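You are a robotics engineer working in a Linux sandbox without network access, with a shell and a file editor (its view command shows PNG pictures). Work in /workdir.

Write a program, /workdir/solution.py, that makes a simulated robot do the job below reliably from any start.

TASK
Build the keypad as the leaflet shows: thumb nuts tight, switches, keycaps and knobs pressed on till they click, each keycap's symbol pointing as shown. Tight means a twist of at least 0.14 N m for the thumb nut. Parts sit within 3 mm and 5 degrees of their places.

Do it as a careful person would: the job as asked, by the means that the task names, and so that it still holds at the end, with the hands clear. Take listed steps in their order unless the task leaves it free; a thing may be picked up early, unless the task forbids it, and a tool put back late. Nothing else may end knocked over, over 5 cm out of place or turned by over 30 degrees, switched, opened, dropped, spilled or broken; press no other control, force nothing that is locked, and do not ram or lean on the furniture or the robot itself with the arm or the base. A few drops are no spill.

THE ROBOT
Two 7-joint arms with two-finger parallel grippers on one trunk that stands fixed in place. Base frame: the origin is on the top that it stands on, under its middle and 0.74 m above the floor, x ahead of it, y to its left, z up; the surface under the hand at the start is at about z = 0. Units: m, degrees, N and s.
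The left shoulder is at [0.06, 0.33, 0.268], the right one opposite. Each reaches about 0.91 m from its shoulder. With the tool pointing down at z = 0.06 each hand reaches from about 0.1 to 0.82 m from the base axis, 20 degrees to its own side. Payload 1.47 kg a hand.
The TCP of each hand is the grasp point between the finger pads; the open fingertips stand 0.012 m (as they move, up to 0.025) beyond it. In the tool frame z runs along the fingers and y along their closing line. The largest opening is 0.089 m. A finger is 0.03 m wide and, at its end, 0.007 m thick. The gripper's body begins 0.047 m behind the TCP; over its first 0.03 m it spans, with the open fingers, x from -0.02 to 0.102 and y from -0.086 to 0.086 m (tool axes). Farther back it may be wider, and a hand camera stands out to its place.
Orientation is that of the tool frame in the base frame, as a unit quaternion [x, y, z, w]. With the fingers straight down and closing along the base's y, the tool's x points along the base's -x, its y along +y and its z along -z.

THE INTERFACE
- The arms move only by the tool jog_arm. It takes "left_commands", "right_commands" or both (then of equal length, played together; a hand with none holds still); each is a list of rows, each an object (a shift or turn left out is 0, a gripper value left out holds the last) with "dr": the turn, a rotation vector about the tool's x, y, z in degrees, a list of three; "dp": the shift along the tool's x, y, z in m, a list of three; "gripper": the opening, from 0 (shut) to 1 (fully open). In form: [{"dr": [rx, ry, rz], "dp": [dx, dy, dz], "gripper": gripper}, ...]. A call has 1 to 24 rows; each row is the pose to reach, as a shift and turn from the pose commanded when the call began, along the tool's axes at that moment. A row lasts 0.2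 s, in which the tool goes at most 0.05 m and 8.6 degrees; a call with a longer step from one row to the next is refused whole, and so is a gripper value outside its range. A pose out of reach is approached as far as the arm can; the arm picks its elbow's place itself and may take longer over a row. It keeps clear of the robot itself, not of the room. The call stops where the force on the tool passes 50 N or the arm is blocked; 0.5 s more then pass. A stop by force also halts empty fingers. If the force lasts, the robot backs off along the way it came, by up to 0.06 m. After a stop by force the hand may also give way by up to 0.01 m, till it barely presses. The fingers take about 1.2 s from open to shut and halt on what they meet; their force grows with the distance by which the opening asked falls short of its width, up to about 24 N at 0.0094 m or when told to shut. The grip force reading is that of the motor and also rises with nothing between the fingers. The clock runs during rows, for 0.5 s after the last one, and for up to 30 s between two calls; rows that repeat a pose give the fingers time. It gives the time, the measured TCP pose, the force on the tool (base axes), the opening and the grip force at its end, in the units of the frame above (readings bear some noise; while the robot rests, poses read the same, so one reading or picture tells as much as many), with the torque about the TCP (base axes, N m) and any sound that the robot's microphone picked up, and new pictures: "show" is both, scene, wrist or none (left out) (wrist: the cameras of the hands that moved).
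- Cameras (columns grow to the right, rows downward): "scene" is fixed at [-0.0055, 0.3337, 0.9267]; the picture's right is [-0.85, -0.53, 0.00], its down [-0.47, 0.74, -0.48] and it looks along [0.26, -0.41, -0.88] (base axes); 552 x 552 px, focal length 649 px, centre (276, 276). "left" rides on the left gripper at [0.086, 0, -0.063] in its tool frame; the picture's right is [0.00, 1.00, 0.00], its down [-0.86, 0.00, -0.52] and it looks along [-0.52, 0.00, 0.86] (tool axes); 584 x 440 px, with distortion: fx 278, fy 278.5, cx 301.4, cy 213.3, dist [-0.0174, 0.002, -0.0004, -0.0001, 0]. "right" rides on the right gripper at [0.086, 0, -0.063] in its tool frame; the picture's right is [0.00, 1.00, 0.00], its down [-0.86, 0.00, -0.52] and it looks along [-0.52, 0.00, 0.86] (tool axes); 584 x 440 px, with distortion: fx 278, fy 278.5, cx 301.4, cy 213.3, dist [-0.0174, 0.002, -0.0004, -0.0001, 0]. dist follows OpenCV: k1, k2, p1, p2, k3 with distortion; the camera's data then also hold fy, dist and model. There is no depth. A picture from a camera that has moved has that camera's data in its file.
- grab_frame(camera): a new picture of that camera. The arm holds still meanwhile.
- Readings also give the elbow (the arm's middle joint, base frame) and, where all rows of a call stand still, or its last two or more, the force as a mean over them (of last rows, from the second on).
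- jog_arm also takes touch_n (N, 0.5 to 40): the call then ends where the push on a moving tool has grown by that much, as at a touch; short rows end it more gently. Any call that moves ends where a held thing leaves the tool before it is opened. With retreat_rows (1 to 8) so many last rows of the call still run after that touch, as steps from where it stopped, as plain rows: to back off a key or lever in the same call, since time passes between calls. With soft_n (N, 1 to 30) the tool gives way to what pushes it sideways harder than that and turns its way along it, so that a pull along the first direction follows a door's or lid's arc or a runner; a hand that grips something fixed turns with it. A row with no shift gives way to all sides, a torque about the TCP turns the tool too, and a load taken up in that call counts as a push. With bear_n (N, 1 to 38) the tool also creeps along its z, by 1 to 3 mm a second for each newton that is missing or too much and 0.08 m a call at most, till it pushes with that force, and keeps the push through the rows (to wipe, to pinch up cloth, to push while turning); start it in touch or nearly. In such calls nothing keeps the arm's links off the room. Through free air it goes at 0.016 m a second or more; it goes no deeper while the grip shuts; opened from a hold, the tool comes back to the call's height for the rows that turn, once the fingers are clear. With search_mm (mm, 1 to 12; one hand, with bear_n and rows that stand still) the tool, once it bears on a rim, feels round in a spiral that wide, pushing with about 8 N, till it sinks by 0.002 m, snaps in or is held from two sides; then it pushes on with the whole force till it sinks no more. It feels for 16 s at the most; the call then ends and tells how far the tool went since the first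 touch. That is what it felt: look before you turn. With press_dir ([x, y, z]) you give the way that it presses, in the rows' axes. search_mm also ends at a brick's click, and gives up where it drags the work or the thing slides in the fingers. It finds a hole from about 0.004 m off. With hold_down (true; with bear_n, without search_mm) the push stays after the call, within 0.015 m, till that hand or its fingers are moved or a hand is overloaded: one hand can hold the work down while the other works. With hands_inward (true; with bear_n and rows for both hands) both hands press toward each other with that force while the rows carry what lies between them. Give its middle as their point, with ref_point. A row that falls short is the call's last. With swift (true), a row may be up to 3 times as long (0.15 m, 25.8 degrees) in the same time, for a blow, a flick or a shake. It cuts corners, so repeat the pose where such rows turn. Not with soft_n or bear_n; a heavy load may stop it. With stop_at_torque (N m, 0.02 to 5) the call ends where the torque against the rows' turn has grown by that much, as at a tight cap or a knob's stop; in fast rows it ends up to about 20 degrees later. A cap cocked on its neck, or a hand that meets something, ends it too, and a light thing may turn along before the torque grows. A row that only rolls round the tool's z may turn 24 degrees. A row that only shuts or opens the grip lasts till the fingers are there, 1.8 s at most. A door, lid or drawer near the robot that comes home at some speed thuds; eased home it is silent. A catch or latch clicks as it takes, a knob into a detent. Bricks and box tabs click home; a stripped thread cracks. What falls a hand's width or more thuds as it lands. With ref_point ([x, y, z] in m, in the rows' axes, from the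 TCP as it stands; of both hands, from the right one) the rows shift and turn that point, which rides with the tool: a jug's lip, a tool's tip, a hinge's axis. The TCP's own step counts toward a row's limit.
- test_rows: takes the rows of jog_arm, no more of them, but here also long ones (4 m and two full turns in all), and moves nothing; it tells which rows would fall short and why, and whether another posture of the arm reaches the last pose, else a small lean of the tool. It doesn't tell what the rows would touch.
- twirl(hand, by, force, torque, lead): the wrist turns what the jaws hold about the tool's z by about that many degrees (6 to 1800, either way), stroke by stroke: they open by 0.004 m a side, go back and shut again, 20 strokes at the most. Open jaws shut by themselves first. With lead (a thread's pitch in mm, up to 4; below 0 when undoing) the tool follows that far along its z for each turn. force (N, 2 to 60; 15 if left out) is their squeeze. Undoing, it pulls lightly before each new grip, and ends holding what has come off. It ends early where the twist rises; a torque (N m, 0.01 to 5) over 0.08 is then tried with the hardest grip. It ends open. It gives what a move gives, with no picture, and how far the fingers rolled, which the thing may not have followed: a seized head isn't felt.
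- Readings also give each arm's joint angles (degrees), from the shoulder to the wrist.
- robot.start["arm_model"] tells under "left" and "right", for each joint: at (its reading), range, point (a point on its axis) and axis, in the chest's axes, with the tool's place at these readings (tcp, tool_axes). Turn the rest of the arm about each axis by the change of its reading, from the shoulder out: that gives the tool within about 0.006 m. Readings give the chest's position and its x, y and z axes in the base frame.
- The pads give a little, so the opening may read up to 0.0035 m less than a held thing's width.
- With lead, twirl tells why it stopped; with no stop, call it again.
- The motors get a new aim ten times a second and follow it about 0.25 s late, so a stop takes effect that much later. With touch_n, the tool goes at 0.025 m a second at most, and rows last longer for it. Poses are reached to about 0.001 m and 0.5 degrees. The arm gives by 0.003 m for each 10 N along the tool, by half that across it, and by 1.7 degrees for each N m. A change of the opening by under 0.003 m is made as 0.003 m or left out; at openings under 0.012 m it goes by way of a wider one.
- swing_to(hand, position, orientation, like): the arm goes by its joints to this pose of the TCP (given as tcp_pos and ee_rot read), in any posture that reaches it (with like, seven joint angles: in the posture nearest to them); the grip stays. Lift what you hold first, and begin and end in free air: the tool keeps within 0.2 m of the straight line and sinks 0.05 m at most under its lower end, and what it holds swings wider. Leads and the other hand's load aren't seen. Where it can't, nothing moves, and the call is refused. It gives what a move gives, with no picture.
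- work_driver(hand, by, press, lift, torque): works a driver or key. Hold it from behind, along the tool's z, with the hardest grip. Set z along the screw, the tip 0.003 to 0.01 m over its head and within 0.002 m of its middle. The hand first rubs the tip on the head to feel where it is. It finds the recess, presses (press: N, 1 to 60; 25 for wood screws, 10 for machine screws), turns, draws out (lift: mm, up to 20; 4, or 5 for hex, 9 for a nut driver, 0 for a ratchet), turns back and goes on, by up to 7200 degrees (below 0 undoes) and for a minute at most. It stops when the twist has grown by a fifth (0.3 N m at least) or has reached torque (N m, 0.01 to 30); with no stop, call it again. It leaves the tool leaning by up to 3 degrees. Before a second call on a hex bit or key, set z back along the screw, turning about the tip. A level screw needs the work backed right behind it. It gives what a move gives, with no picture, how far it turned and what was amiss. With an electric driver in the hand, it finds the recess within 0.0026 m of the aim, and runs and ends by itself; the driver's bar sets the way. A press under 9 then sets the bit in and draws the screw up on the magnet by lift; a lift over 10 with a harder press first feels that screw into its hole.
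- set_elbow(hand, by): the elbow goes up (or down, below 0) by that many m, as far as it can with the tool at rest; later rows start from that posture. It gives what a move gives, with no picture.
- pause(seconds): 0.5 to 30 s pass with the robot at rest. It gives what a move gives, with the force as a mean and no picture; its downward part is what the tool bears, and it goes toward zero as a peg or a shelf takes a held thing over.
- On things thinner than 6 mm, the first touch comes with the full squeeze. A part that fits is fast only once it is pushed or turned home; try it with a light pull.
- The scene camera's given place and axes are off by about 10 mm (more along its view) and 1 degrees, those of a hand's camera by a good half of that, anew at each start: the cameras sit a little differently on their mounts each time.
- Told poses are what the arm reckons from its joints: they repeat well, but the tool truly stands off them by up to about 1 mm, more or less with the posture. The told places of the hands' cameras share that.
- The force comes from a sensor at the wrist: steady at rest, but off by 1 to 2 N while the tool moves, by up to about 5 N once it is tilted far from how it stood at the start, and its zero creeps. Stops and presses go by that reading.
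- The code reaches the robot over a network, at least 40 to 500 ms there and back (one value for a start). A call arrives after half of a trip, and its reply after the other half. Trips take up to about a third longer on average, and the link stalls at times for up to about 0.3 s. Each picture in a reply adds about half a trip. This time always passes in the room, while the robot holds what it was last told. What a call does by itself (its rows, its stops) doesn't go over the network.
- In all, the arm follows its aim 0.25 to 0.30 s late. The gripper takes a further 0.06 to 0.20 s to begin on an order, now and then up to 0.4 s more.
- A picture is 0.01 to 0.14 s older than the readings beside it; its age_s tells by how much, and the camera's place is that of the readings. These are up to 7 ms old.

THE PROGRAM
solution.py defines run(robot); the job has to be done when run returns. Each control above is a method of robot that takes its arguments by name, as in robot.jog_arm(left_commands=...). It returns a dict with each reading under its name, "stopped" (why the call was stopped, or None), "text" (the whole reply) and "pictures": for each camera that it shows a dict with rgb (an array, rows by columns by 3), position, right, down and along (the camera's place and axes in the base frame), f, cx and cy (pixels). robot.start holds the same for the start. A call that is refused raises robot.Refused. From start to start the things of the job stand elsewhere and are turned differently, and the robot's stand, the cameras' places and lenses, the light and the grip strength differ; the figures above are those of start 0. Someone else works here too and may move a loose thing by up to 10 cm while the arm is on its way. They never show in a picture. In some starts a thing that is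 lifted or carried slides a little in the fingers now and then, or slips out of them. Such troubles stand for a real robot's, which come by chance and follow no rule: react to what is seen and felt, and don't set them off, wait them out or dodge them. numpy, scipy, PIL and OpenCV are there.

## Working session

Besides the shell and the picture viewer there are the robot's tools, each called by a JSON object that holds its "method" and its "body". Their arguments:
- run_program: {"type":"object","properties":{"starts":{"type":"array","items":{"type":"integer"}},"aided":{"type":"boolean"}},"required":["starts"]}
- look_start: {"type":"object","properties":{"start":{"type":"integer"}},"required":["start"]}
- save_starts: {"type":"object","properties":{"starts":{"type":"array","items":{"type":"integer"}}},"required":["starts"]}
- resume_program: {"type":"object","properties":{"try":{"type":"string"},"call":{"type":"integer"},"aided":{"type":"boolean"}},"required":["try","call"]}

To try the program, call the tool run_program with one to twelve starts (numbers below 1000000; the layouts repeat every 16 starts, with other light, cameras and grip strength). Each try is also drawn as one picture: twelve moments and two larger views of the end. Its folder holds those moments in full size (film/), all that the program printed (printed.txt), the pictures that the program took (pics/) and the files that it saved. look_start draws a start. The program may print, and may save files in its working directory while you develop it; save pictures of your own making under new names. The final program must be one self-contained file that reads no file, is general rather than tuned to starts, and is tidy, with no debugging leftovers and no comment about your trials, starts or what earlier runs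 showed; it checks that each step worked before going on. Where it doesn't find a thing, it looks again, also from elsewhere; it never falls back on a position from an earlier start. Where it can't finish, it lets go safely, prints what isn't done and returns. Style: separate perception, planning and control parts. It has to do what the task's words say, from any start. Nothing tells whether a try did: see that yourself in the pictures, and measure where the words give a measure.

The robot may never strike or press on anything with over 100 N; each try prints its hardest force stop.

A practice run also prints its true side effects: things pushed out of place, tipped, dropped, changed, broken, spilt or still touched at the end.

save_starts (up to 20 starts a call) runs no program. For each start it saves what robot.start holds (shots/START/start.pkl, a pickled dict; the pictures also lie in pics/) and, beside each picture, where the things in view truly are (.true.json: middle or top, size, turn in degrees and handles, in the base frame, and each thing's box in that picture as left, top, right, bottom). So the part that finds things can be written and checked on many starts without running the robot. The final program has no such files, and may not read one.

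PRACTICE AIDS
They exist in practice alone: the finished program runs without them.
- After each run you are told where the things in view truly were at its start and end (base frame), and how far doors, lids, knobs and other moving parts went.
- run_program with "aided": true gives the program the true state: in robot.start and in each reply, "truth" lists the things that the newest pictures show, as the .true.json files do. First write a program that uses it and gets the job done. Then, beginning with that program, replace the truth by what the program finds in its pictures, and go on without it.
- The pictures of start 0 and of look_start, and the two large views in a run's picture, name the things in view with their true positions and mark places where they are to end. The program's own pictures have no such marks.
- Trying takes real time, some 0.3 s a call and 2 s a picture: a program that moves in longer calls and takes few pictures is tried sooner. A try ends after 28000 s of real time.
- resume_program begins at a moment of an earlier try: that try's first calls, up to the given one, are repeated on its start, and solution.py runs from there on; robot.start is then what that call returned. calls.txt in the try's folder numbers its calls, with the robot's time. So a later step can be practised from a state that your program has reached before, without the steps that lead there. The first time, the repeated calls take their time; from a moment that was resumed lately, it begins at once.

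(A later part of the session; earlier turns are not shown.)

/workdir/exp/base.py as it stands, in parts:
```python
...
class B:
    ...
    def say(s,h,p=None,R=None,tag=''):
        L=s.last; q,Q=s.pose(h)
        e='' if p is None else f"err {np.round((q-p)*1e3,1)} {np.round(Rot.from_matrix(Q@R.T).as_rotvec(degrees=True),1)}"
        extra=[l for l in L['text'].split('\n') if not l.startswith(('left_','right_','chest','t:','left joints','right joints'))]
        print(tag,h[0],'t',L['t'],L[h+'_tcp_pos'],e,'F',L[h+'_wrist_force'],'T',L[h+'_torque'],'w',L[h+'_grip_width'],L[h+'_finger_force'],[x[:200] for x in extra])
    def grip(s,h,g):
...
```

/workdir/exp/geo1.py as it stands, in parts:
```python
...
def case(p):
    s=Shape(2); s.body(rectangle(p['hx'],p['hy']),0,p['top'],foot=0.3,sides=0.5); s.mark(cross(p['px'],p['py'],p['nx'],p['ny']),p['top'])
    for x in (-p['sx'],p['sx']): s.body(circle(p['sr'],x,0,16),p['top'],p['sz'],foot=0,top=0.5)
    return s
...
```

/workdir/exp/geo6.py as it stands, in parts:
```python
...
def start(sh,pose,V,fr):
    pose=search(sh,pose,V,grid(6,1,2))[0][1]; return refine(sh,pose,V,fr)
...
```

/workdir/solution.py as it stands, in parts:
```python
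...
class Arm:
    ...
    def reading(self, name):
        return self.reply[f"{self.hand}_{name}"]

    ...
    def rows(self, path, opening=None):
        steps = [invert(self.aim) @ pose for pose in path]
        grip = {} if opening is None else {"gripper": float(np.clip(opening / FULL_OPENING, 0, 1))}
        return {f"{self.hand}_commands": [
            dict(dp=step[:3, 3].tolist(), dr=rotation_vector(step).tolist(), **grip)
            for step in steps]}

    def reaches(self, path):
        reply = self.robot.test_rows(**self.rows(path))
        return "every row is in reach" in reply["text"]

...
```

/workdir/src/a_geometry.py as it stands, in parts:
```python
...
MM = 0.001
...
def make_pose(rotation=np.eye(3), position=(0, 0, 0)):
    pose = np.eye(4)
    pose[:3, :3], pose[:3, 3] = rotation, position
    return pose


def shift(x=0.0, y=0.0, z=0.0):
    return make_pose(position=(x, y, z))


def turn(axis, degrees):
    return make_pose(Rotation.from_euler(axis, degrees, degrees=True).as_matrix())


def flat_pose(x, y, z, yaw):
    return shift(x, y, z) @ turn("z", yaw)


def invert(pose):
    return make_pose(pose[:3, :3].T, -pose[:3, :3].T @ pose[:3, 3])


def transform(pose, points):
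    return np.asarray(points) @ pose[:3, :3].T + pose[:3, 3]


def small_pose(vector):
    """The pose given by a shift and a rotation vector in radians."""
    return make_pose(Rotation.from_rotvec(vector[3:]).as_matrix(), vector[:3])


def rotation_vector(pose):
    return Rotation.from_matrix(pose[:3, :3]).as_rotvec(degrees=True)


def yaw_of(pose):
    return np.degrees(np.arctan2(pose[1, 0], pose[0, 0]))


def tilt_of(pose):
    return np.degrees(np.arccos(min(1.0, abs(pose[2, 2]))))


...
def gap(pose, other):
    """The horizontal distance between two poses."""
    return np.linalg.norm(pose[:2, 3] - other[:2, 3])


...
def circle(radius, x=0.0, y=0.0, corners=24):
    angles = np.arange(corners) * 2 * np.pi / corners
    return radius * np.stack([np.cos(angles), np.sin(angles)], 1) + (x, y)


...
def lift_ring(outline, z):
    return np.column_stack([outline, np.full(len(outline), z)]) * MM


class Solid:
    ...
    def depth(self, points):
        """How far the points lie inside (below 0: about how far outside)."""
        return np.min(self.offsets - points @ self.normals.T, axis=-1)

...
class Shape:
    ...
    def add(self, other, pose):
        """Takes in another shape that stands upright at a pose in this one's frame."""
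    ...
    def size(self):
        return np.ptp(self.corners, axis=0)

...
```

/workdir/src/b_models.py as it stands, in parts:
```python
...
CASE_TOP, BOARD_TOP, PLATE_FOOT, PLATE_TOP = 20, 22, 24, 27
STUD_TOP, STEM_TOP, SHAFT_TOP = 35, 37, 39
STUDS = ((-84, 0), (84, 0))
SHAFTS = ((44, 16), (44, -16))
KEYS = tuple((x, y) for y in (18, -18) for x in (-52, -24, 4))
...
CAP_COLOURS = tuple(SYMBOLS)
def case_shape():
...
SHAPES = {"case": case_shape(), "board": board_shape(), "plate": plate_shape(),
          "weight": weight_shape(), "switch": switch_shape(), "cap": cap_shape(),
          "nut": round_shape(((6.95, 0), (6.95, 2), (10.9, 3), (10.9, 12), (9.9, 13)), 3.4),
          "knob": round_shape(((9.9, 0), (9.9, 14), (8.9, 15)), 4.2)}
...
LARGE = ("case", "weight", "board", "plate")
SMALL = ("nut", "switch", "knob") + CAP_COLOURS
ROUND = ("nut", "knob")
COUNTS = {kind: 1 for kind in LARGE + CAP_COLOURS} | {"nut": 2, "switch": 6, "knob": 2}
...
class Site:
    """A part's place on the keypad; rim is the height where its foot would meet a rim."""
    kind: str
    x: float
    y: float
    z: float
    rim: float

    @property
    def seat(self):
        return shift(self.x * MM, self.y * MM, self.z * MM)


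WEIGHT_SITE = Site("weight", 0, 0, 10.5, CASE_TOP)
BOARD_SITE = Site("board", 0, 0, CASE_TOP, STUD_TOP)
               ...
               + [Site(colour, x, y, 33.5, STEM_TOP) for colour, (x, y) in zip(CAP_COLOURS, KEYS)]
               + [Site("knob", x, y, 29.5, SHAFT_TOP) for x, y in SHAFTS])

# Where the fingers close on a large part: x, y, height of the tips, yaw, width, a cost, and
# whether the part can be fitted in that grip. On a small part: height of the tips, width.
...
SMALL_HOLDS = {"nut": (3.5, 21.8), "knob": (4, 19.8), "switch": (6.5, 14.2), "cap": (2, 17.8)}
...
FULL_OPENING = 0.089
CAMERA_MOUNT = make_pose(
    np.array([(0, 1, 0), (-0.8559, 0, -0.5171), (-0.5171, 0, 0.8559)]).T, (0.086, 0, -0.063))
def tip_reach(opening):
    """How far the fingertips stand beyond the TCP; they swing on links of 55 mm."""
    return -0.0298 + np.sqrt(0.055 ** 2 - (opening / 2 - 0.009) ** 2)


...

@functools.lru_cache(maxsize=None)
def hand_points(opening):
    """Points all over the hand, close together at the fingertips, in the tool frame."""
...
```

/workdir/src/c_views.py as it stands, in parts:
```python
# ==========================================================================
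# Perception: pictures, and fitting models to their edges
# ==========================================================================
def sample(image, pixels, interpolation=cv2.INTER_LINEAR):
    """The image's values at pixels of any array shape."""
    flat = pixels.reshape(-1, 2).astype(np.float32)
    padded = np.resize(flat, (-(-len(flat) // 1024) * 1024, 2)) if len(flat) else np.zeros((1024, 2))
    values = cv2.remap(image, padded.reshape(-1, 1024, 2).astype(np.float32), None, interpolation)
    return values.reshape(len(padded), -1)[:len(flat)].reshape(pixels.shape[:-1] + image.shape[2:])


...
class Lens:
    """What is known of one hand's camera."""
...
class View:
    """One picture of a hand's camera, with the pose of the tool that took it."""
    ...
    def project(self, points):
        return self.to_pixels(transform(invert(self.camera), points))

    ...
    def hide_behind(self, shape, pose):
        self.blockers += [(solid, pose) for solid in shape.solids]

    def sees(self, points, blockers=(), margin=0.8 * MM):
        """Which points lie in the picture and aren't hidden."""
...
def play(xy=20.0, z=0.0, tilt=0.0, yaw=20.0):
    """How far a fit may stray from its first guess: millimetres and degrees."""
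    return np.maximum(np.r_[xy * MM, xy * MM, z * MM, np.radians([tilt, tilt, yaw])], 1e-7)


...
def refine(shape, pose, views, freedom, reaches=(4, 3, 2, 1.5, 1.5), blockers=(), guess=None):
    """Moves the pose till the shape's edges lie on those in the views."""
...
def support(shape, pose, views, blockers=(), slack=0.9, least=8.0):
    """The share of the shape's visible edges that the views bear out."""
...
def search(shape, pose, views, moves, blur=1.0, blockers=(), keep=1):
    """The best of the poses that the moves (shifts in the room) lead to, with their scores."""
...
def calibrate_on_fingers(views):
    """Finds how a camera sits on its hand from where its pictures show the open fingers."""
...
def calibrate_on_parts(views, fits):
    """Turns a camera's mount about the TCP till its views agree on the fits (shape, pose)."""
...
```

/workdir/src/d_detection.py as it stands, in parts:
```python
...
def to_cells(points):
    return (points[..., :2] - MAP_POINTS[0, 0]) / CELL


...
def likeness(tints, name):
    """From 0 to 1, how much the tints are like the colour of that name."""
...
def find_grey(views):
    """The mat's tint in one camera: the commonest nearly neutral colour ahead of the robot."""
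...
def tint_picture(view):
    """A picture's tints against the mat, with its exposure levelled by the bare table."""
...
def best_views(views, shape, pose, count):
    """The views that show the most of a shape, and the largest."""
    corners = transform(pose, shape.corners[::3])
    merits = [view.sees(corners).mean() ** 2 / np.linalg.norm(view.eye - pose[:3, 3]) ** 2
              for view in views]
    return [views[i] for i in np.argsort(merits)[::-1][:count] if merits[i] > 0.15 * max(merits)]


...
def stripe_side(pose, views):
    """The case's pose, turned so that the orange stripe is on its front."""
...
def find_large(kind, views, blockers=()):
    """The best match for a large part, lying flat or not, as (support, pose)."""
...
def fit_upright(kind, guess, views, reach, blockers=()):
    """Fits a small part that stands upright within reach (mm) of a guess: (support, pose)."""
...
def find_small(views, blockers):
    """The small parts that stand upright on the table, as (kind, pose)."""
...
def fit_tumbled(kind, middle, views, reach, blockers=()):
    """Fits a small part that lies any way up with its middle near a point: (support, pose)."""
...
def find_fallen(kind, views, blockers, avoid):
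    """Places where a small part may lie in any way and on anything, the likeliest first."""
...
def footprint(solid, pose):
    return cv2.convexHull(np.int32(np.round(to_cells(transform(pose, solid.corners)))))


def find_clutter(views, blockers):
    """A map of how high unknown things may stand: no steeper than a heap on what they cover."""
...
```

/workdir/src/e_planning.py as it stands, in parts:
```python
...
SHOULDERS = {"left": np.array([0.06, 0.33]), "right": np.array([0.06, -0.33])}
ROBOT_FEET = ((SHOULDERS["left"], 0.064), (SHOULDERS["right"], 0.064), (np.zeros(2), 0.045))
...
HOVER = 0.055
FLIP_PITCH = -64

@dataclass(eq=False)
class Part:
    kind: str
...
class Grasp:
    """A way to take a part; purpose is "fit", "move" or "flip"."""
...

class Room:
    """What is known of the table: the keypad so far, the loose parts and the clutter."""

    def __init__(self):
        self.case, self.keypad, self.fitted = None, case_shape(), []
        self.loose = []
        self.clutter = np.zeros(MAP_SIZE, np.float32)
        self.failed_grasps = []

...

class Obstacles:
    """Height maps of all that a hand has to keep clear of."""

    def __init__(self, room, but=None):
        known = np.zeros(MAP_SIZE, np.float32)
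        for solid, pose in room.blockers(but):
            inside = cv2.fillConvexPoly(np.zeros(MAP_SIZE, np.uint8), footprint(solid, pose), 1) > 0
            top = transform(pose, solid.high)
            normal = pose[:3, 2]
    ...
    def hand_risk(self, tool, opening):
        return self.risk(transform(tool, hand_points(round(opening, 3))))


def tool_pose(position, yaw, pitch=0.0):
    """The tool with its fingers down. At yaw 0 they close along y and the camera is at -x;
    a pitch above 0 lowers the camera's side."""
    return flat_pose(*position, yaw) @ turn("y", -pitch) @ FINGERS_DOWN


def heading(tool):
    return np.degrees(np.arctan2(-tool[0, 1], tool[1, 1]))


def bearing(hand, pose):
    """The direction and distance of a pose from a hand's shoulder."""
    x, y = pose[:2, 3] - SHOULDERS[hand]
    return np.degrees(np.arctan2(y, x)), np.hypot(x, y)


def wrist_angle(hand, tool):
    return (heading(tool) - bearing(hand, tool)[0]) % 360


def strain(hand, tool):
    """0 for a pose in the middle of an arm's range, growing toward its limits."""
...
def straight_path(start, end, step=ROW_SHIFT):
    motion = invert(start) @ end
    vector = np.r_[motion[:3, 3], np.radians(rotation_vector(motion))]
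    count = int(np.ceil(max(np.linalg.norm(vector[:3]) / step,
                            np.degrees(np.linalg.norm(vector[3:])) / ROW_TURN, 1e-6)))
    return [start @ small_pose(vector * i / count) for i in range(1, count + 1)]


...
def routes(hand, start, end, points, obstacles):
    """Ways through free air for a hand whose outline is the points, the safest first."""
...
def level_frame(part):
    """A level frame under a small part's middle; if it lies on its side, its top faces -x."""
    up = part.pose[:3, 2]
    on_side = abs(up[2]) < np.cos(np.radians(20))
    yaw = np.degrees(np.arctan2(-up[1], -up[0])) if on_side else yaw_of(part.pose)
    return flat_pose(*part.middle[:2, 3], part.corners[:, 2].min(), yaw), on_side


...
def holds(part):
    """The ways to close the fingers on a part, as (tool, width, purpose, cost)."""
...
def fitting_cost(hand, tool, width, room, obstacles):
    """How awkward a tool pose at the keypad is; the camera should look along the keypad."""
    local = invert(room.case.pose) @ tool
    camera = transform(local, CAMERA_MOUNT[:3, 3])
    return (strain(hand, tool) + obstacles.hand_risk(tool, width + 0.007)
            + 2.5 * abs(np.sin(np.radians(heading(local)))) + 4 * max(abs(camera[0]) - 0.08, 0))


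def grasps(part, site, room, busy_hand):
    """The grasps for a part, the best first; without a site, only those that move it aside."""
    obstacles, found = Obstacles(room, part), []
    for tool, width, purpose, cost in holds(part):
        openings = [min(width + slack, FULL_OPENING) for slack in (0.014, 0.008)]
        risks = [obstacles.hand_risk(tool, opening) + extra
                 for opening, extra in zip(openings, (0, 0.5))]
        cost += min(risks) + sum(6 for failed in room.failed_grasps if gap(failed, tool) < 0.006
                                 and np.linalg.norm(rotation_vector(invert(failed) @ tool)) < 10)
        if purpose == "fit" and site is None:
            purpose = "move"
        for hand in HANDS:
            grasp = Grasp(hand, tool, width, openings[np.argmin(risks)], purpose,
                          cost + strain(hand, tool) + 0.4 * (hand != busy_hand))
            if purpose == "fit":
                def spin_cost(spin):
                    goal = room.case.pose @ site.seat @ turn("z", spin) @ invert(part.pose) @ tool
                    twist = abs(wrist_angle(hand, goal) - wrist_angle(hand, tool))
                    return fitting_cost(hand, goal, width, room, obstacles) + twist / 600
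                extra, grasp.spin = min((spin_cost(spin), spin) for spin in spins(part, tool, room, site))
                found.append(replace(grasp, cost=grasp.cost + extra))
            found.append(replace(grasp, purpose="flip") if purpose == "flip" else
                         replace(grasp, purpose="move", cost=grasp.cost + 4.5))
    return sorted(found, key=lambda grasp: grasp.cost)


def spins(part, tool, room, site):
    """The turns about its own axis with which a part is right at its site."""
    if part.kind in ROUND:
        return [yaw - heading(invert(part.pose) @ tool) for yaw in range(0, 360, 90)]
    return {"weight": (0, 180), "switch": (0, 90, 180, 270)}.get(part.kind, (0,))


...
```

```bash
cd /workdir && python3 - <<'EOF'
import re
s=open('src/e_planning.py').read()
i=s.index('@dataclass(eq=False)\nclass Part'); j=s.index('@dataclass(eq=False)\nclass Grasp'); k=s.index('class Room:'); l=s.index('class Obstacles:')
s=s[:i]+s[j:k]+s[l:]
m=s.index('def grasps(part')
s=s[:m]+'''def spins(part, tool):
    """The turns about its own axis with which a part is right at its site."""
    if part.kind in ROUND:
        return [yaw - heading(invert(part.pose) @ tool) for yaw in range(0, 360, 90)]
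    return {"weight": (0, 180), "switch": (0, 90, 180, 270)}.get(part.kind, (0,))


def grasps(part, site, room, obstacles, busy_hand=None):
    """The grasps for a part, the best first; without a site, only those that move it aside."""
    found = []
    for tool, width, purpose, cost in holds(part):
        risk, opening = min(
            (obstacles.hand_risk(tool, opening) + extra, opening) for opening, extra in
            ((min(width + 0.014, FULL_OPENING), 0), (min(width + 0.008, FULL_OPENING), 0.5)))
        cost += risk + sum(3 for failed in room.failed_grasps if gap(failed, tool) < 0.012
                           and np.linalg.norm(rotation_vector(invert(failed) @ tool)) < 8)
        for hand in HANDS:
            grasp = Grasp(hand, tool, width, opening, purpose,
                          cost + strain(hand, tool) + 0.4 * (hand != busy_hand))
            if purpose == "fit" and site is not None:
                for spin in spins(part, tool):
                    goal = room.case.pose @ site.seat @ turn("z", spin) @ invert(part.pose) @ tool
                    extra = (fitting_cost(hand, goal, width, room, obstacles)
                             + abs(wrist_angle(hand, goal) - wrist_angle(hand, tool)) / 600)
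                    found.append(replace(grasp, cost=grasp.cost + extra, spin=spin))
            found.append(grasp if purpose == "flip" else
                         replace(grasp, purpose="move", cost=grasp.cost + 4.5))
    return sorted(found, key=lambda grasp: grasp.cost)


def carried_along(tool, old, new):
    """A tool pose that follows a part's middle from an old pose to a new one, and keeps its lean."""
    return (shift(*new[:3, 3]) @ turn("z", yaw_of(new @ invert(old))) @ shift(*-old[:3, 3]) @ tool)


def lookouts(grasp, part, obstacles):
    """Poses over a grasp from which the camera sees the part as steeply as it can."""
    for ahead in (0.07, 0.045, 0.02):
        step = transform(turn("z", heading(grasp.tool)), (ahead, 0, HOVER))
        pose = shift(*step) @ grasp.tool
        _, down, along = transform(invert(pose @ CAMERA_MOUNT), part.middle[:3, 3])
        if (part.kind in SMALL and abs(down) < 0.55 * along
                and obstacles.hand_risk(shift(z=-0.01) @ pose, grasp.opening) < 0.5):
            yield pose
    yield shift(z=HOVER) @ grasp.tool


def workable(case, room):
    """Whether a hand can work, and turn right round, at both ends of a case that stands there."""
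    ends = [case @ shift(x * MM, y * MM) for x, y in STUDS]
    for end in ends:
        ring = transform(end, lift_ring(circle(110), 0))
        if sample(room.clutter, to_cells(ring)).max() > 0.09 or any(
                np.linalg.norm(end[:2, 3] - foot) < 0.12 + radius for foot, radius in ROBOT_FEET):
            return False
    return any(all(0.21 < bearing(hand, end)[1] < 0.66 for end in ends) for hand in HANDS)


def resting_pose(load, yaw, flip):
    """How a held part stands when it first meets the table, with its middle over the origin."""
    part = load.part
    if flip:
        pose = tool_pose((0, 0, 0), yaw, FLIP_PITCH) @ load.held
    elif part.kind in LARGE:
        pose = turn("z", yaw)
    else:
        pose = turn("z", yaw) @ invert(level_frame(part)[0]) @ part.pose
    body = np.vstack([part.shape.corners, transform(invert(load.held), hand_points(load.width))])
    return shift(*-(pose @ part.shape.middle)[:2, 3], -transform(pose, body)[:, 2].min()) @ pose


def resting_places(load, hand, tool, room, flip=False):
    """Tool poses that set a held part down on free table, the best first."""
    part, obstacles, places = load.part, Obstacles(room, load.part), []
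    spots = MAP_POINTS[::8, ::8].reshape(-1, 2)
    distances = np.linalg.norm(spots - SHOULDERS[hand], axis=1)
    spots = spots[(distances > 0.24) & (distances < 0.58) & (spots[:, 0] > 0.17)
                  & (np.abs(spots[:, 1]) < 0.3)]
    patch = np.array(list(itertools.product(*(
        np.linspace(-side / 2, side / 2, int(side / 0.008) + 2) for side in part.shape.size[:2]))))
    for yaw in range(0, 360, 15):
        pose, options = resting_pose(load, yaw, flip), []
        covered = spots[:, None] + patch @ turn("z", -yaw_of(pose))[:2, :2]
        free = sample(obstacles.clearance, to_cells(covered)).min(1)
        costs = (10 * (free < 0.004) - 3 * np.minimum(free / 0.035, 1)
                 + 2 * np.linalg.norm(spots - tool[:2, 3], axis=1))
        for i in np.argsort(costs)[:150 if part.kind == "case" or flip else 12]:
            goal = shift(*spots[i]) @ pose @ invert(load.held)
            wrist = wrist_angle(hand, goal)
            if not (flip and abs(wrist % 180 - 90) > 20
                    or part.kind == "case" and not workable(goal @ load.held, room)):
                options.append((costs[i] + strain(hand, goal) + abs(wrist - wrist_angle(hand, tool)) / 300
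                                + obstacles.hand_risk(goal, load.width + 0.012), goal))
        if options:
            cost, goal = min(options, key=lambda option: option[0])
            site = room.next_site(part.kind)
            if site is not None and not flip and not part.toppled:
                cost += grasps(Part(part.kind, goal @ load.held), site, room, obstacles)[0].cost
            places.append((cost, goal))
    return [goal for _, goal in sorted(places, key=lambda place: place[0])]
'''
open('src/e_planning.py','w').write(s)

s=open('src/b_models.py').read()
s=s.replace('''               + [Site("knob", x, y, 29.5, SHAFT_TOP) for x, y in SHAFTS])
''','''               + [Site("knob", x, y, 29.5, SHAFT_TOP) for x, y in SHAFTS])
SITES = [WEIGHT_SITE, BOARD_SITE, PLATE_SITE] + NUT_SITES + CLICK_SITES
''')
s=s.replace('''@functools.lru_cache(maxsize=None)
def hand_points''','''@functools.lru_cache(maxsize=256)
def hand_points''')
open('src/b_models.py','w').write(s)
EOF
cat > src/d_room.py <<'EOF'


# ==========================================================================
# Perception: what lies where
# ==========================================================================

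@dataclass(eq=False)
class Part:
    kind: str
    pose: np.ndarray

    @property
    def shape(self):
        return SHAPES[self.kind]

    @property
    def corners(self):
        return transform(self.pose, self.shape.corners)

    @property
    def middle(self):
        return self.pose @ self.shape.middle

    @property
    def toppled(self):
        return self.pose[2, 2] < np.cos(np.radians(45 if self.kind in LARGE else 20))

    @property
    def blockers(self):
        return [(solid, self.pose) for solid in self.shape.solids]

    def look_closer(self, views, blockers):
        """Fits the part afresh in close views; tells whether they show it."""
        if self.kind in LARGE:
            freedom = play(5, 1, 0, 5) if tilt_of(self.pose) < 0.01 else play(5, 3, 3, 5)
            pose = refine(self.shape, self.pose, views, freedom, (10, 8, 6, 4, 3, 2, 1.5, 1.5),
                          blockers)
        elif tilt_of(self.pose) > 3 or self.toppled:
            pose = fit_tumbled(self.kind, self.middle[:3, 3], views, 3, blockers)[1]
        else:
            pose = fit_upright(self.kind, self.pose, views, 8 if len(views) == 1 else 1, blockers)[1]
        seen = support(self.shape, pose, views, blockers) > 0.4
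        if seen:
            self.pose = pose
        return seen


def colour_share(part, views, blockers=()):
    """How much of a small part's outline in the views is filled with its colour."""
    points = np.array(list(itertools.product((-4.5, 0, 4.5), (-4.5, 0, 4.5), (4, 7, 10)))) * MM
    points = transform(part.pose, points)
    values = np.concatenate([
        likeness(sample(tint_picture(view), view.project(points[view.sees(points, blockers)])),
                 part.kind) for view in views])
    return np.mean(values > 0.1) if len(values) else 0.0


class Room:
    """What is known of the table: the keypad so far, the loose parts and the clutter."""

    def __init__(self):
        self.case, self.keypad, self.fitted = None, case_shape(), []
        self.loose, self.on_site = [], None
        self.clutter = np.zeros(MAP_SIZE, np.float32)
        self.failed_grasps, self.mirages = [], []

    def next_site(self, kind):
        return next((site for site in SITES if site.kind == kind and site not in self.fitted), None)

    def missing(self, kind):
        """How many parts of a kind are neither fitted nor known to lie anywhere."""
        known = self.fitted + self.loose + [part for part in (self.case, self.on_site) if part]
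        return COUNTS[kind] - sum(thing.kind == kind for thing in known)

    def take_in(self, site, spin=0.0):
        self.fitted.append(site)
        self.on_site = None
        self.keypad.add(SHAPES[site.kind], site.seat @ turn("z", spin))

    def blockers(self, but=None):
        keypad = [] if self.case is None or but is self.case else self.keypad.solids
        others = [part for part in self.loose + [self.on_site] if part and part is not but]
        return ([(solid, self.case.pose) for solid in keypad]
                + [blocker for part in others for blocker in part.blockers])

    def blockers_near(self, part):
        middle, reach = part.middle[:3, 3], np.linalg.norm(part.shape.size) / 2 + 0.04
        return [(solid, pose) for solid, pose in self.blockers(part)
                if solid.depth(transform(invert(pose), middle)) > -reach]

    def lying_on(self, part):
        """The loose parts that cover a part, wholly or partly."""
        def cells(body):
            mask = np.zeros(MAP_SIZE, np.uint8)
            return cv2.fillConvexPoly(mask, footprint(body.shape, body.pose), 1) > 0

        def height(body, points):
            if body.kind in SMALL:
                return body.middle[2, 3]
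            origin, normal = body.pose[:3, 3], body.pose[:3, 2]
            return origin[2] - (points.mean(0) - origin[:2]) @ normal[:2] / normal[2]

        mine, covers = cells(part), []
        for other in self.loose:
            shared = MAP_POINTS[mine & cells(other)]
            if other is not part and len(shared) > 25 and (height(other, shared)
                                                           > height(part, shared) + 2 * MM):
                covers.append(other)
        return covers

    def track_keypad(self, views, guess=None, blockers=()):
        """Fits the keypad afresh near where it was; tells whether the views show it."""
        guess = self.case.pose if guess is None else guess
        pose = refine(self.keypad, guess, views, play(5, 1, 0, 2), (8, 6, 4, 3, 2, 1.5, 1.5),
                      blockers, flat_pose(*guess[:2, 3], 0, yaw_of(guess)))
        seen = support(self.keypad, pose, views, blockers) > 0.45
        if seen:
            self.case.pose = pose
        return seen

    def find_keypad(self, views):
        """Finds the keypad again, wherever it has been moved, by the part that lies on top."""
        if self.track_keypad(best_views(views, self.keypad, self.case.pose, 5)):
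            return True
        top = next((site.kind for site in (PLATE_SITE, BOARD_SITE) if site in self.fitted), "case")
        pose = find_large(top, views)[1]
        if pose is None:
            return False
        pose = flat_pose(*pose[:2, 3], 0, yaw_of(pose))
        return self.track_keypad(best_views(views, self.keypad, pose, 5), stripe_side(pose, views))

    def inspect(self, site, views):
        """The part that stands in or on a site, if the views show one."""
        shape, seat = SHAPES[site.kind], self.case.pose @ site.seat
        if site.kind in LARGE:
            pose = refine(shape, seat, views, play(3, 5, 3, 3), (6, 5, 4, 3, 2, 1.5, 1.5))
            return Part(site.kind, pose) if support(shape, pose, views) > 0.45 else None
        beside = [(solid, self.case.pose) for solid in self.keypad.solids if solid.depth(
            np.array([site.x, site.y, solid.high[0, 2] / MM - 0.5]) * MM) < 0]
        rises = np.outer(np.arange(-1, site.rim - site.z + 1, 0.5), (0, 0, MM))
        pose = search(shape, seat, views, rises, 1.0, beside)[0][1]
        part = Part(site.kind, refine(shape, pose, views, play(0.5, 2, 0, 3 * (site.kind not in ROUND)),
                                      (2, 1.5, 1.5), beside))
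        seen = support(shape, part.pose, views, beside) > 0.35 and colour_share(part, views, beside) > 0.6
        return part if seen else None

    def read(self, views, site):
        """Takes stock of the table from views all over it, while work goes on at a site."""
        self.loose, self.on_site = [], None
        if not self.fitted or not self.find_keypad(views):
            self.case = None if not self.fitted else self.case
        for kind in ("board", "plate", "case", "weight"):
            if self.missing(kind):
                quality, pose = find_large(kind, views, self.blockers())
                if quality > 0.42 and kind == "case":
                    self.case = Part(kind, stripe_side(pose, views))
                elif quality > 0.42:
                    self.loose.append(Part(kind, pose))
        if self.case and site:
            self.on_site = self.inspect(site, best_views(views, SHAPES[site.kind],
                                                         self.case.pose @ site.seat, 4))
        if self.on_site:
            self.loose = [part for part in self.loose if gap(part.pose, self.on_site.pose) > 0.01]
        for kind, pose in find_small(views, self.blockers()):
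            if self.missing(kind) and sum(gap(pose, other) < 0.008 for other in self.mirages) < 2:
                self.loose.append(Part(kind, pose))
        self.clutter = np.float32(find_clutter(views, self.blockers()))

    def find_strays(self, kind, views):
        """Adds the missing parts of a small kind that lie toppled, or on top of something."""
        parts = self.loose + [Part(site.kind, self.case.pose @ site.seat) for site in self.fitted]
        taken = [part.middle[:3, 3] for part in parts + [self.on_site] if part and part.kind in SMALL]
        for quality, pose in find_fallen(kind, views, self.blockers(), taken):
            part = Part(kind, pose)
            if (quality > 0.4 and self.missing(kind) > 0
                    and all(gap(part.middle, other.middle) > 0.012 for other in self.loose
                            if other.kind in SMALL)
                    and sum(gap(part.middle, other) < 0.008 for other in self.mirages) < 2):
                self.loose.append(part)
        self.clutter = np.float32(find_clutter(views, self.blockers()))
EOF
cat > src/f_control.py <<'EOF'


# ==========================================================================
# Control: moving, feeling and looking with one arm
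# ==========================================================================

CALL_ROWS = 24
NUT_PITCH = 0.8


class Setback(Exception):
    """A step didn't go as planned; the robot looks the table over and tries again."""


@dataclass
class Load:
    """A part in the fingers: its pose in the tool's frame, and how the camera saw it there."""
    part: Part
    width: float
    held: np.ndarray
    seen: np.ndarray


class Arm:
    """One arm. It keeps track of the commanded pose, from which the robot counts its rows."""

    def __init__(self, robot, hand):
        self.robot, self.hand, self.lens = robot, hand, Lens()
        self.load = None
        self.rest(robot.start)

    def rest(self, reply):
        """Takes in a reply after which the commanded pose is the measured one."""
        self.reply = reply
        self.aim, self.aim_samples = self.pose, 1

    def reading(self, name):
        return self.reply[f"{self.hand}_{name}"]

    def reports(self, words):
        return words in self.reply["text"]

    @property
    def pose(self):
        return make_pose(Rotation.from_quat(self.reading("ee_rot")).as_matrix(),
                         self.reading("tcp_pos"))

    @property
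    def opening(self):
        return self.reading("grip_width")

    @property
    def outline(self):
        """Points all over the hand and what it holds, in the tool's frame."""
        points = hand_points(round(self.opening, 3))
        if self.load is None:
            return points
        corners = transform(self.load.held, self.load.part.shape.corners)
        return np.vstack([points, corners.repeat(2, 0)])

    def rows(self, path, opening=None):
        steps = [invert(self.aim) @ pose for pose in path]
        grip = {} if opening is None else {"gripper": float(np.clip(opening / FULL_OPENING, 0, 1))}
        return {f"{self.hand}_commands": [
            dict(dp=step[:3, 3].tolist(), dr=rotation_vector(step).tolist(), **grip)
            for step in steps]}

    def reaches(self, path):
        picks = np.unique(np.linspace(len(path) - 1, 0, CALL_ROWS).round().astype(int))
        try:
            reply = self.robot.test_rows(**self.rows([path[i] for i in picks]))
        except self.robot.Refused:
            return False
        return "every row is in reach" in reply["text"]

    def follow(self, path, opening=None, **options):
        """Runs along a path; tells whether its end was reached without a stop."""
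        for first in range(0, len(path), CALL_ROWS):
            stretch = path[first:first + CALL_ROWS]
            self.reply = self.robot.jog_arm(**self.rows(stretch, opening), **options)
            error = invert(stretch[-1]) @ self.pose
            arrived = not self.reply["stopped"] and np.linalg.norm(error[:3, 3]) < 4 * MM
            if arrived and "bear_n" not in options:
                self.aim_samples = min(self.aim_samples + 1, 8)
                error = np.r_[error[:3, 3], np.radians(rotation_vector(error))]
                self.aim = stretch[-1] @ small_pose(error / self.aim_samples)
            else:
                self.rest(self.reply)
            if self.load and self.opening < 0.5 * self.load.width:
                kind, self.load = self.load.part.kind, None
                raise Setback(f"the {kind} slipped out of the fingers")
            if not arrived:
                return False
        return True

    def move(self, target):
        if not self.follow(straight_path(self.aim, target)):
            raise Setback("the arm was stopped on a short move")

    def rise(self, height=HOVER):
        self.follow(straight_path(self.aim, shift(z=height) @ self.aim))

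    def creep(self, target, force):
        """Goes slowly to where the readings will tell the target; tells whether it touched."""
        command = self.aim @ invert(self.pose) @ target
        return not self.follow(straight_path(self.aim, command, 0.003), touch_n=force)

    def route(self, start, end, obstacles, before=()):
        """The safest way between two poses that the arm can follow after a path, or None."""
        ways = routes(self.hand, start, end, self.outline, obstacles)[:4]
        return next((way for way in ways if self.reaches([*before, *way])), None)

    def fly(self, ends, obstacles):
        """Goes through free air to the first of the poses that is in reach."""
        for end in ends:
            way = self.route(self.aim, end, obstacles)
            if way:
                if not self.follow(way):
                    raise Setback("the arm was stopped on its way")
                return end
        raise Setback("a place is out of the arm's reach")

    def swing(self, end):
        """Goes by the joints to a pose high in the air, in the posture that the arm began in."""
        try:
            self.rest(self.robot.swing_to(
                hand=self.hand, position=end[:3, 3].tolist(),
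                orientation=Rotation.from_matrix(end[:3, :3]).as_quat().tolist(),
                like=list(self.robot.start[f"{self.hand}_joint angles"])))
        except self.robot.Refused as refusal:
            raise Setback("the arm can't swing clear") from refusal

    def grip(self, opening):
        self.follow([self.aim], opening)

    def release(self, slack=0.008):
        self.load = None
        self.grip(self.opening + slack)

    def press(self, force, **options):
        """Pushes along the fingers with a force; tells whether something clicked."""
        self.follow([self.aim] * 10, bear_n=force, **options)
        return self.reports("snap")

    def twirl(self, degrees, torque):
        """Screws down what lies between the fingers; tells whether the torque was reached."""
        self.load = None
        self.rest(self.robot.twirl(hand=self.hand, by=float(degrees), torque=torque, lead=NUT_PITCH))
        return self.reports("rose to the torque")

    def look(self):
        picture = self.robot.grab_frame(camera=self.hand)["pictures"][self.hand]
        return View(picture, self.lens, self.pose, self.opening)
EOF
cat > src/g_job.py <<'EOF'


# ==========================================================================
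# The job
# ==========================================================================

# Poses of the left hand as x, y, z and heading; those of the right hand mirror them.
SURVEY = ((0.30, 0.33, 0.22, 100), (0.36, 0.25, 0.22, 30), (0.36, 0.03, 0.22, 0),
          (0.24, 0.14, 0.22, 100), (0.22, 0.22, 0.24, 180), (0.13, 0.11, 0.24, 190),
          (0.33, 0.06, 0.22, 200), (0.33, 0.08, 0.22, 265))
PARKING = (0.3, 0.5, 0.3, 120)
ATTEMPTS = 10
PRESS_FORCES = (22, 28, 34)
NUT_TORQUE = 0.2


def mirrored(hand, x, y, z, yaw):
    side = 1 if hand == "left" else -1
    return tool_pose((x, side * y, z), side * yaw)


class Job:
    def __init__(self, robot):
        self.arms = {hand: Arm(robot, hand) for hand in HANDS}
        self.room = Room()
        self.views, self.surveys, self.stale = [], 0, True
        self.busy_hand, self.tight = None, False

    # ---- Getting about and taking stock

    def park(self, arm):
        place = mirrored(arm.hand, *PARKING)
        if gap(arm.aim, place) > 0.01:
            try:
                arm.fly([place], Obstacles(self.room))
            except Setback:
                arm.rise(max(0.25 - arm.aim[2, 3], 0))
                arm.swing(place)

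    def use(self, hand):
        """The arm of that hand, with the other one out of its way."""
        self.park(self.arms[HANDS[hand == "left"]])
        self.busy_hand = hand
        return self.arms[hand]

    def survey(self, site=None):
        """Looks the table over with both hands, each time from slightly other places."""
        turns, rise = (0, 12, -12)[self.surveys % 3], (0, 0.02)[self.surveys // 3 % 2]
        obstacles, views = Obstacles(self.room), {hand: [] for hand in HANDS}
        for hand in sorted(HANDS, key=lambda hand: hand != self.busy_hand):
            arm = self.use(hand)
            for x, y, z, yaw in SURVEY:
                way = arm.route(arm.aim, mirrored(hand, x, y, z + rise, yaw + turns), obstacles)
                if way and arm.follow(way):
                    if arm.opening < FULL_OPENING - 0.002:
                        arm.grip(FULL_OPENING)
                    views[hand].append(arm.look())
        self.views = views["left"] + views["right"]
        if not self.surveys:
            calibrate(views)
        self.room.read(self.views, site)
        if PLATE_SITE in self.room.fitted:
            for kind in filter(self.room.missing, SMALL):
                self.room.find_strays(kind, self.views)
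        self.surveys, self.stale = self.surveys + 1, False

    def persist(self, step, site=None):
        """Runs a step till it works; after each setback, frees the hands and takes stock."""
        for _ in range(ATTEMPTS):
            try:
                if self.stale:
                    self.free_hands()
                    self.survey(site)
                step(site)
                return True
            except Setback as setback:
                print(f"Trying again, as {setback}.")
                self.stale = True
        return False

    def free_hands(self):
        for arm in self.arms.values():
            if arm.aim[2, 3] < 0.09:
                arm.rise(0.04)
            if arm.load:
                self.set_down(arm)

    # ---- Taking parts and setting them down

    def choose(self, parts, site):
        """The best of the parts and the best grasp for it that an arm can really reach."""
        options = [(grasp, part) for part in parts for grasp in grasps(
            part, site, self.room, Obstacles(self.room, part), self.busy_hand)[:40]]
        obstacles = Obstacles(self.room)
        for grasp, part in sorted(options, key=lambda option: option[0].cost)[:40]:
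            arm, above = self.use(grasp.hand), shift(z=HOVER) @ grasp.tool
            way = routes(arm.hand, arm.aim, above, arm.outline, obstacles)[0] + [grasp.tool, above]
            if grasp.purpose == "fit":
                goal = self.goal(site, grasp.spin, invert(grasp.tool) @ part.pose, site.z)
                way += routes(arm.hand, above, shift(z=HOVER) @ goal, arm.outline, obstacles)[0] + [goal]
            if arm.reaches(way):
                return part, grasp
        raise Setback(f"no grasp for the {parts[0].kind} is in reach")

    def take(self, part, grasp):
        """Picks a part up; tells False, with the hand still empty, if it lies another way round."""
        arm, room, views = self.arms[grasp.hand], self.room, []
        obstacles, blockers, tool = Obstacles(room), room.blockers_near(part), grasp.tool
        arm.fly(lookouts(grasp, part, obstacles), obstacles)
        arm.grip(grasp.opening)
        for height in (0.02, None):
            before = part.middle
            views.append(arm.look())
            if not part.look_closer(views, blockers):
                room.mirages.append(before)
                raise Setback(f"the {part.kind} isn't where it was")
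            if np.linalg.norm(rotation_vector(invert(before) @ part.middle)) > 25 and not part.toppled:
                return False
            tool = carried_along(tool, before, part.middle)
            if height:
                arm.move(shift(z=arm.aim[2, 3] - tool[2, 3]) @ tool)
                arm.move(shift(z=height) @ tool)
        room.failed_grasps.append(tool)
        arm.move(shift(z=0.02) @ tool)
        if arm.creep(tool, 4):
            if arm.pose[2, 3] - tool[2, 3] > 3 * MM:
                raise Setback(f"something is in the way of the fingers at the {part.kind}")
            arm.rise(0.7 * MM)
        arm.grip(0)
        if not 0.6 * grasp.width < arm.opening < grasp.width + 3 * MM:
            arm.release(0.012)
            raise Setback(f"the fingers didn't close on the {part.kind}")
        room.failed_grasps.pop()
        held = invert(tool) @ part.pose
        held[:3, 3] += (invert(arm.pose) @ tool)[:3, 3] * (1, 0, 1)
        seen = see_in_hand(part, held, arm.look(), resting=True)[1]
        arm.load = Load(part, round(arm.opening, 3), seen if part.kind in LARGE else held, seen)
        if part in room.loose:
            room.loose.remove(part)
        arm.rise()
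        return True

    def set_down(self, arm, flip=False):
        load, room = arm.load, self.room
        places = resting_places(load, arm.hand, arm.aim, room, flip)
        obstacles = Obstacles(room, load.part)
        while places:
            above = arm.fly([shift(z=0.03) @ place for place in places[:8]], obstacles)
            goal = shift(z=-0.03) @ above
            arm.move(shift(z=0.02) @ goal)
            arm.creep(shift(z=-4 * MM) @ goal, 2)
            if arm.pose[2, 3] - goal[2, 3] < 6 * MM:
                break
            arm.rise(0.03)
            places = [place for place in places if gap(place, goal) > 0.04]
        pose = arm.pose @ load.held
        if flip or not load.part.toppled:
            middle = pose @ load.part.shape.middle
            pose = flat_pose(*middle[:2, 3], 0, heading(arm.pose) if flip else yaw_of(pose))
        load.part.pose = pose
        arm.release(0.012)
        arm.rise()
        if load.part is not room.case:
            room.loose.append(load.part)

    def move_aside(self, part):
        for cover in self.room.lying_on(part):
            self.move_aside(cover)
        part, grasp = self.choose([part], None)
        if self.take(part, grasp):
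            self.set_down(self.arms[grasp.hand], grasp.purpose == "flip")

    def fetch(self, site):
        """Gets a part for a site into a hand, in a grip that can fit it: (arm, spin)."""
        room = self.room
        for _ in range(6):
            parts = [part for part in room.loose if part.kind == site.kind]
            if not parts:
                raised = [part for part in room.loose if part.kind in ("board", "plate")
                          and part.corners[:, 2].max() > part.shape.size[2] + 4 * MM]
                if raised and self.surveys > 1:
                    self.move_aside(max(raised, key=lambda part: part.middle[2, 3]))
                raise Setback(f"no {site.kind} is in sight")
            free = [part for part in parts if not room.lying_on(part)]
            if not free:
                self.move_aside(room.lying_on(parts[0])[0])
                continue
            part, grasp = self.choose(free, site)
            if self.take(part, grasp):
                if grasp.purpose == "fit":
                    return self.arms[grasp.hand], grasp.spin
                self.set_down(self.arms[grasp.hand], grasp.purpose == "flip")
        raise Setback(f"the {site.kind} can't be held in a way to fit it")

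    # ---- Working at the keypad

    def goal(self, site, spin, held, z):
        """The tool pose that holds a part over its site, with its foot at a height in mm."""
        return (self.room.case.pose @ shift(site.x * MM, site.y * MM, z * MM) @ turn("z", spin)
                @ invert(held))

    def height(self, pose):
        """How many millimetres a pose is above the foot of the case."""
        return (pose[2, 3] - self.room.case.pose[2, 3]) / MM

    def sight(self, arm):
        """Checks in one picture how the load sits in the fingers and where the keypad stands."""
        load, view = arm.load, arm.look()
        quality, seen = see_in_hand(load.part, load.seen, view, resting=False)
        slide = invert(load.seen) @ seen
        distance, angle = np.linalg.norm(slide[:3, 3]), np.linalg.norm(rotation_vector(slide))
        if quality < 0.3:
            raise Setback(f"the {load.part.kind} has shifted in the fingers")
        if load.part.kind in LARGE or distance > 0.5 * MM or angle > 2:
            load.held, load.seen = load.held @ slide, seen
        view.hide_behind(load.part.shape, arm.pose @ load.held)
        if not self.room.track_keypad([view]):
            raise Setback("the keypad isn't where it was")

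    def lower(self, arm, site, spin):
        """Brings the load down onto its site till it bears there."""
        def goal(z):
            return self.goal(site, spin, arm.load.held, z)

        obstacles = Obstacles(self.room)
        if site in (BOARD_SITE, PLATE_SITE):
            sides = [shift(*self.room.case.pose[:3, 1] * side) @ goal(site.rim + 15)
                     for side in (0.045, -0.045)]
            arm.fly(sorted(sides, key=lambda side: obstacles.risk(transform(side, arm.outline))
                           + strain(arm.hand, side)), obstacles)
            self.sight(arm)
            arm.move(goal(site.rim + 12))
        else:
            arm.fly([goal(max(site.rim + 8, 52))], obstacles)
            arm.move(goal(site.rim + 8))
            self.sight(arm)
        arm.move(goal(site.rim + 4))
        arm.creep(arm.pose @ shift(*(invert(arm.pose) @ goal(site.rim + 3))[:3, 3]), 3)
        arm.creep(goal(site.z - 2), 3)
        if self.height(arm.pose @ arm.load.held) > site.rim + 2.5:
            raise Setback(f"something lies in the way of the {site.kind}")
        if self.height(arm.pose @ arm.load.held) > site.entered:
            if arm.press(9, search_mm=3):
                return True
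            if self.height(arm.pose @ arm.load.held) > site.entered:
                raise Setback(f"the {site.kind} didn't find its place")
        return False

    def over(self, site, z):
        """An arm, and the pose in which its empty hand has its fingertips at z (mm) over a site."""
        obstacles = Obstacles(self.room)
        options = [(hand, self.room.case.pose @ tool_pose(
            (site.x * MM, site.y * MM, z * MM + tip_reach(0.02)), yaw))
            for hand in HANDS for yaw in range(0, 360, 90)]
        for hand, tool in sorted(options, key=lambda option: 0.6 * (option[0] != self.busy_hand)
                                 + fitting_cost(*option, 0.022, self.room, obstacles)):
            arm = self.use(hand)
            way = arm.route(arm.aim, tool, obstacles)
            if way and arm.follow(way):
                return arm
        raise Setback(f"the place of the {site.kind} is out of reach")

    def check(self, arm, site):
        """Looks at a site from where the hand is: the part there, with its offset from the seat."""
        view, room = arm.look(), self.room
        cover = [] if site in room.fitted else Part(site.kind, room.case.pose @ site.seat).blockers
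        if not room.track_keypad([view], blockers=cover) and site.kind in SMALL:
            raise Setback("the keypad isn't where it was")
        part = room.inspect(site, [view])
        if part is None:
            raise Setback(f"the {site.kind} isn't in its place")
        if site not in room.fitted:
            room.on_site = part
        return invert(room.case.pose @ site.seat) @ part.pose

    def clear_keypad(self):
        if self.room.case is None:
            raise Setback("the case isn't in sight")
        for part in self.room.lying_on(self.room.case):
            self.move_aside(part)

    # ---- The steps of the leaflet

    def place_case(self, _):
        self.clear_keypad()
        if not workable(self.room.case.pose, self.room):
            self.move_aside(self.room.case)
            self.survey()

    def lay_in(self, site):
        room = self.room
        if room.on_site is None:
            self.clear_keypad()
            arm, spin = self.fetch(site)
            self.lower(arm, site, spin)
            arm.release(0.012)
            arm.rise()
        else:
            arm = self.over(site, 80)
        offset = self.check(arm, site)
        if np.linalg.norm(offset[:3, 3]) > 2.5 * MM or tilt_of(offset) > 2.5:
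            part, room.on_site = room.on_site, None
            room.loose.append(part)
            self.move_aside(part)
            raise Setback(f"the {site.kind} didn't lie flat in its place")
        room.take_in(site)

    def screw(self, site, leave):
        """Turns a nut down till it is a gap (mm) short of its seat; with no gap, till it is tight."""
        tight = False
        for _ in range(8):
            arm = self.over(site, 55)
            arm.grip(0.032)
            rest = self.check(arm, site)[2, 3] / MM
            if rest < leave + 0.5 and leave or tight and rest < 1.2:
                return
            tips = (site.z + rest + SMALL_HOLDS["nut"][0]) * MM + tip_reach(0.022)
            tool = self.room.case.pose @ tool_pose(
                (site.x * MM, site.y * MM, tips), heading(invert(self.room.case.pose) @ arm.pose))
            arm.move(shift(z=0.016) @ tool)
            if arm.creep(tool, 4):
                raise Setback("something is in the way of the fingers at the nut")
            turns = (rest - leave) / NUT_PITCH if leave else rest / NUT_PITCH + 2
            tight = arm.twirl(np.clip(360 * turns, 90, 1080), NUT_TORQUE)
            arm.rise(0.025)
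        raise Setback("a nut doesn't run down")

    def start_nut(self, site):
        if self.room.on_site is None:
            self.clear_keypad()
            arm, spin = self.fetch(site)
            self.lower(arm, site, spin)
            arm.twirl(720, NUT_TORQUE)
            arm.rise(0.025)
        self.screw(site, 0.5)
        self.room.take_in(site)

    def tighten_nuts(self, _):
        for site in (NUT_SITES[1], NUT_SITES[0], NUT_SITES[1]):
            self.screw(site, 0)
        self.tight = True

    def click_on(self, site):
        room = self.room
        if room.on_site is None:
            self.clear_keypad()
            arm, spin = self.fetch(site)
            clicked = self.lower(arm, site, spin) or any(map(arm.press, PRESS_FORCES))
            arm.release(0.007)
        else:
            arm = self.over(site, 60)
            arm.grip(0)
            arm.creep(shift(z=-0.03) @ arm.pose, 3)
            clicked = any(map(arm.press, PRESS_FORCES))
            arm.rise(0.01)
            arm.grip(0.03)
        arm.rise(0.03)
        offset = self.check(arm, site)
        if not clicked and offset[2, 3] > 0.6 * MM:
            raise Setback(f"the {site.kind} didn't click")
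        room.take_in(site)

    def steps(self):
        yield "the case", self.place_case, None
        for site in (WEIGHT_SITE, BOARD_SITE, PLATE_SITE):
            yield f"the {site.kind}", self.lay_in, site
        yield "a look at what the large parts hid", self.survey, None
        for site in NUT_SITES:
            yield "a thumb nut", self.start_nut, site
        yield "tightening the thumb nuts", self.tighten_nuts, None
        for site in CLICK_SITES:
            yield f"a {site.kind}" + " keycap" * (site.kind in CAP_COLOURS), self.click_on, site

    def build(self):
        """Goes through the steps; gives the names of those that aren't done."""
        steps = list(self.steps())
        while steps and self.persist(*steps[0][1:]):
            steps.pop(0)
        return [name for name, _, _ in steps]

    def withdraw(self):
        self.free_hands()
        for arm in self.arms.values():
            self.park(arm)


def run(robot):
    job = Job(robot)
    undone = job.build()
    try:
        job.withdraw()
    except Setback as setback:
        print(f"The hands aren't clear, as {setback}.")
    print("Not done: " + ", ".join(undone) if undone else "The keypad is built.")
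EOF
python3 - <<'EOF'
s=open('/workdir/src/b_models.py').read()
s=s.replace('''    """A part's place on the keypad; rim is the height where its foot would meet a rim."""
    kind: str
    x: float
    y: float
    z: float
    rim: float
''','''    """A part's place on the keypad. Its foot would meet a rim at the height rim; below the
    height entered it has found its way in, and at z it is home."""
    kind: str
    x: float
    y: float
    rim: float
    entered: float
    z: float
''')
i=s.index('WEIGHT_SITE ='); j=s.index('SITES = [WEIGHT')
s=s[:i]+'''WEIGHT_SITE = Site("weight", 0, 0, CASE_TOP, 18, 10)
BOARD_SITE = Site("board", 0, 0, STUD_TOP, 22, CASE_TOP)
PLATE_SITE = Site("plate", 0, 0, SHAFT_TOP, 26, PLATE_FOOT)
NUT_SITES = [Site("nut", x, y, STUD_TOP, 32.7, PLATE_TOP) for x, y in STUDS]
CLICK_SITES = (
    [Site("switch", x, y, PLATE_TOP, 24.3, BOARD_TOP) for x, y in KEYS]
    + [Site(colour, x, y, STEM_TOP, 36, 33.5) for colour, (x, y) in zip(CAP_COLOURS, KEYS)]
    + [Site("knob", x, y, SHAFT_TOP, 37.8, 29.5) for x, y in SHAFTS])
'''+s[j:]
open('/workdir/src/b_models.py','w').write(s)
s=open('/workdir/src/d_room.py').read()
s=s.replace('''class Room:''','''def see_in_hand(part, held, view, resting):
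    """Fits a held part near a pose in the tool's frame: (support, pose in that frame)."""
    if part.kind in LARGE:
        freedom, reaches = play(5, 3, 5, 5), (8, 6, 4, 3, 2, 1.5, 1.5)
    else:
        freedom = play(2, 0 if resting else 0.5, 0 if resting else 1, 3 * (part.kind not in ROUND))
        reaches = (4, 3, 2, 1.5, 1.5)
    pose = refine(part.shape, view.tool @ held, [view], freedom, reaches)
    return support(part.shape, pose, [view]), invert(view.tool) @ pose


def calibrate(views):
    """Finds each camera's mount and colour cast from its views of the fingers and large parts."""
    for own in views.values():
        calibrate_on_fingers(own)
        own[0].lens.grey = find_grey(own)
    parts, every = [], sum(views.values(), [])
    for kind in ("board", "plate", "case", "weight"):
        quality, pose = find_large(kind, every, [b for part in parts for b in part.blockers])
        if quality > 0.36:
            parts.append(Part(kind, pose))
    for own in views.values():
        calibrate_on_parts(own, [(part.shape, part.pose) for part in parts])


class Room:''')
open('/workdir/src/d_room.py','w').write(s)
EOF
```

```text
(no output)
```

```bash
cd /workdir && df -h . | tail -1; du -sh runs; ls runs/020_start10 | head -20; ls runs/020_start10/pics | head; ls runs/020_start10/pics | wc -l; head -c 600 runs/020_start10/pics/$(ls runs/020_start10/pics | grep json | tail -1); echo; head -20 runs/020_start10/calls.txt | cut -c1-150
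```

```text
/dev/vda        252G  2.1G   80G   3% /
577M	runs
calls.txt
film
film.png
pics
printed.txt
solution.py
view000.pkl
view001.pkl
view002.pkl
view003.pkl
view004.pkl
view005.pkl
view006.pkl
view007.pkl
view008.pkl
view009.pkl
view010.pkl
view011.pkl
view012.pkl
view013.pkl
000_left.json
000_left.png
000_right.json
000_right.png
000_scene.json
000_scene.png
005_left.json
005_left.png
008_left.json
008_left.png
84
{"position": [0.2228, 0.2421, 0.05], "right": [-0.8658, 0.5003, 0.0028], "down": [0.3033, 0.5205, 0.7982], "along": [0.3979, 0.6919, -0.6024], "f": 278.0, "cx": 301.4, "cy": 213.3, "fy": 278.5, "dist": [-0.0174, 0.002, -0.0004, -0.0001, 0], "model": "radial", "age_s": 0.034}
1 5.4 s jog_arm
2 7.5 s jog_arm
3 9.7 s jog_arm
4 9.8 s grab_frame
5 12.4 s jog_arm
6 12.5 s grab_frame
7 15.4 s jog_arm
8 15.5 s grab_frame
9 17.4 s jog_arm
10 20.4 s jog_arm
11 23.9 s jog_arm
12 25.3 s jog_arm
13 26.5 s jog_arm
14 28.4 s jog_arm
15 32.5 s jog_arm
16 33.7 s jog_arm
17 34.8 s jog_arm
18 35.6 s jog_arm
19 35.7 s grab_frame
20 37.6 s jog_arm
```

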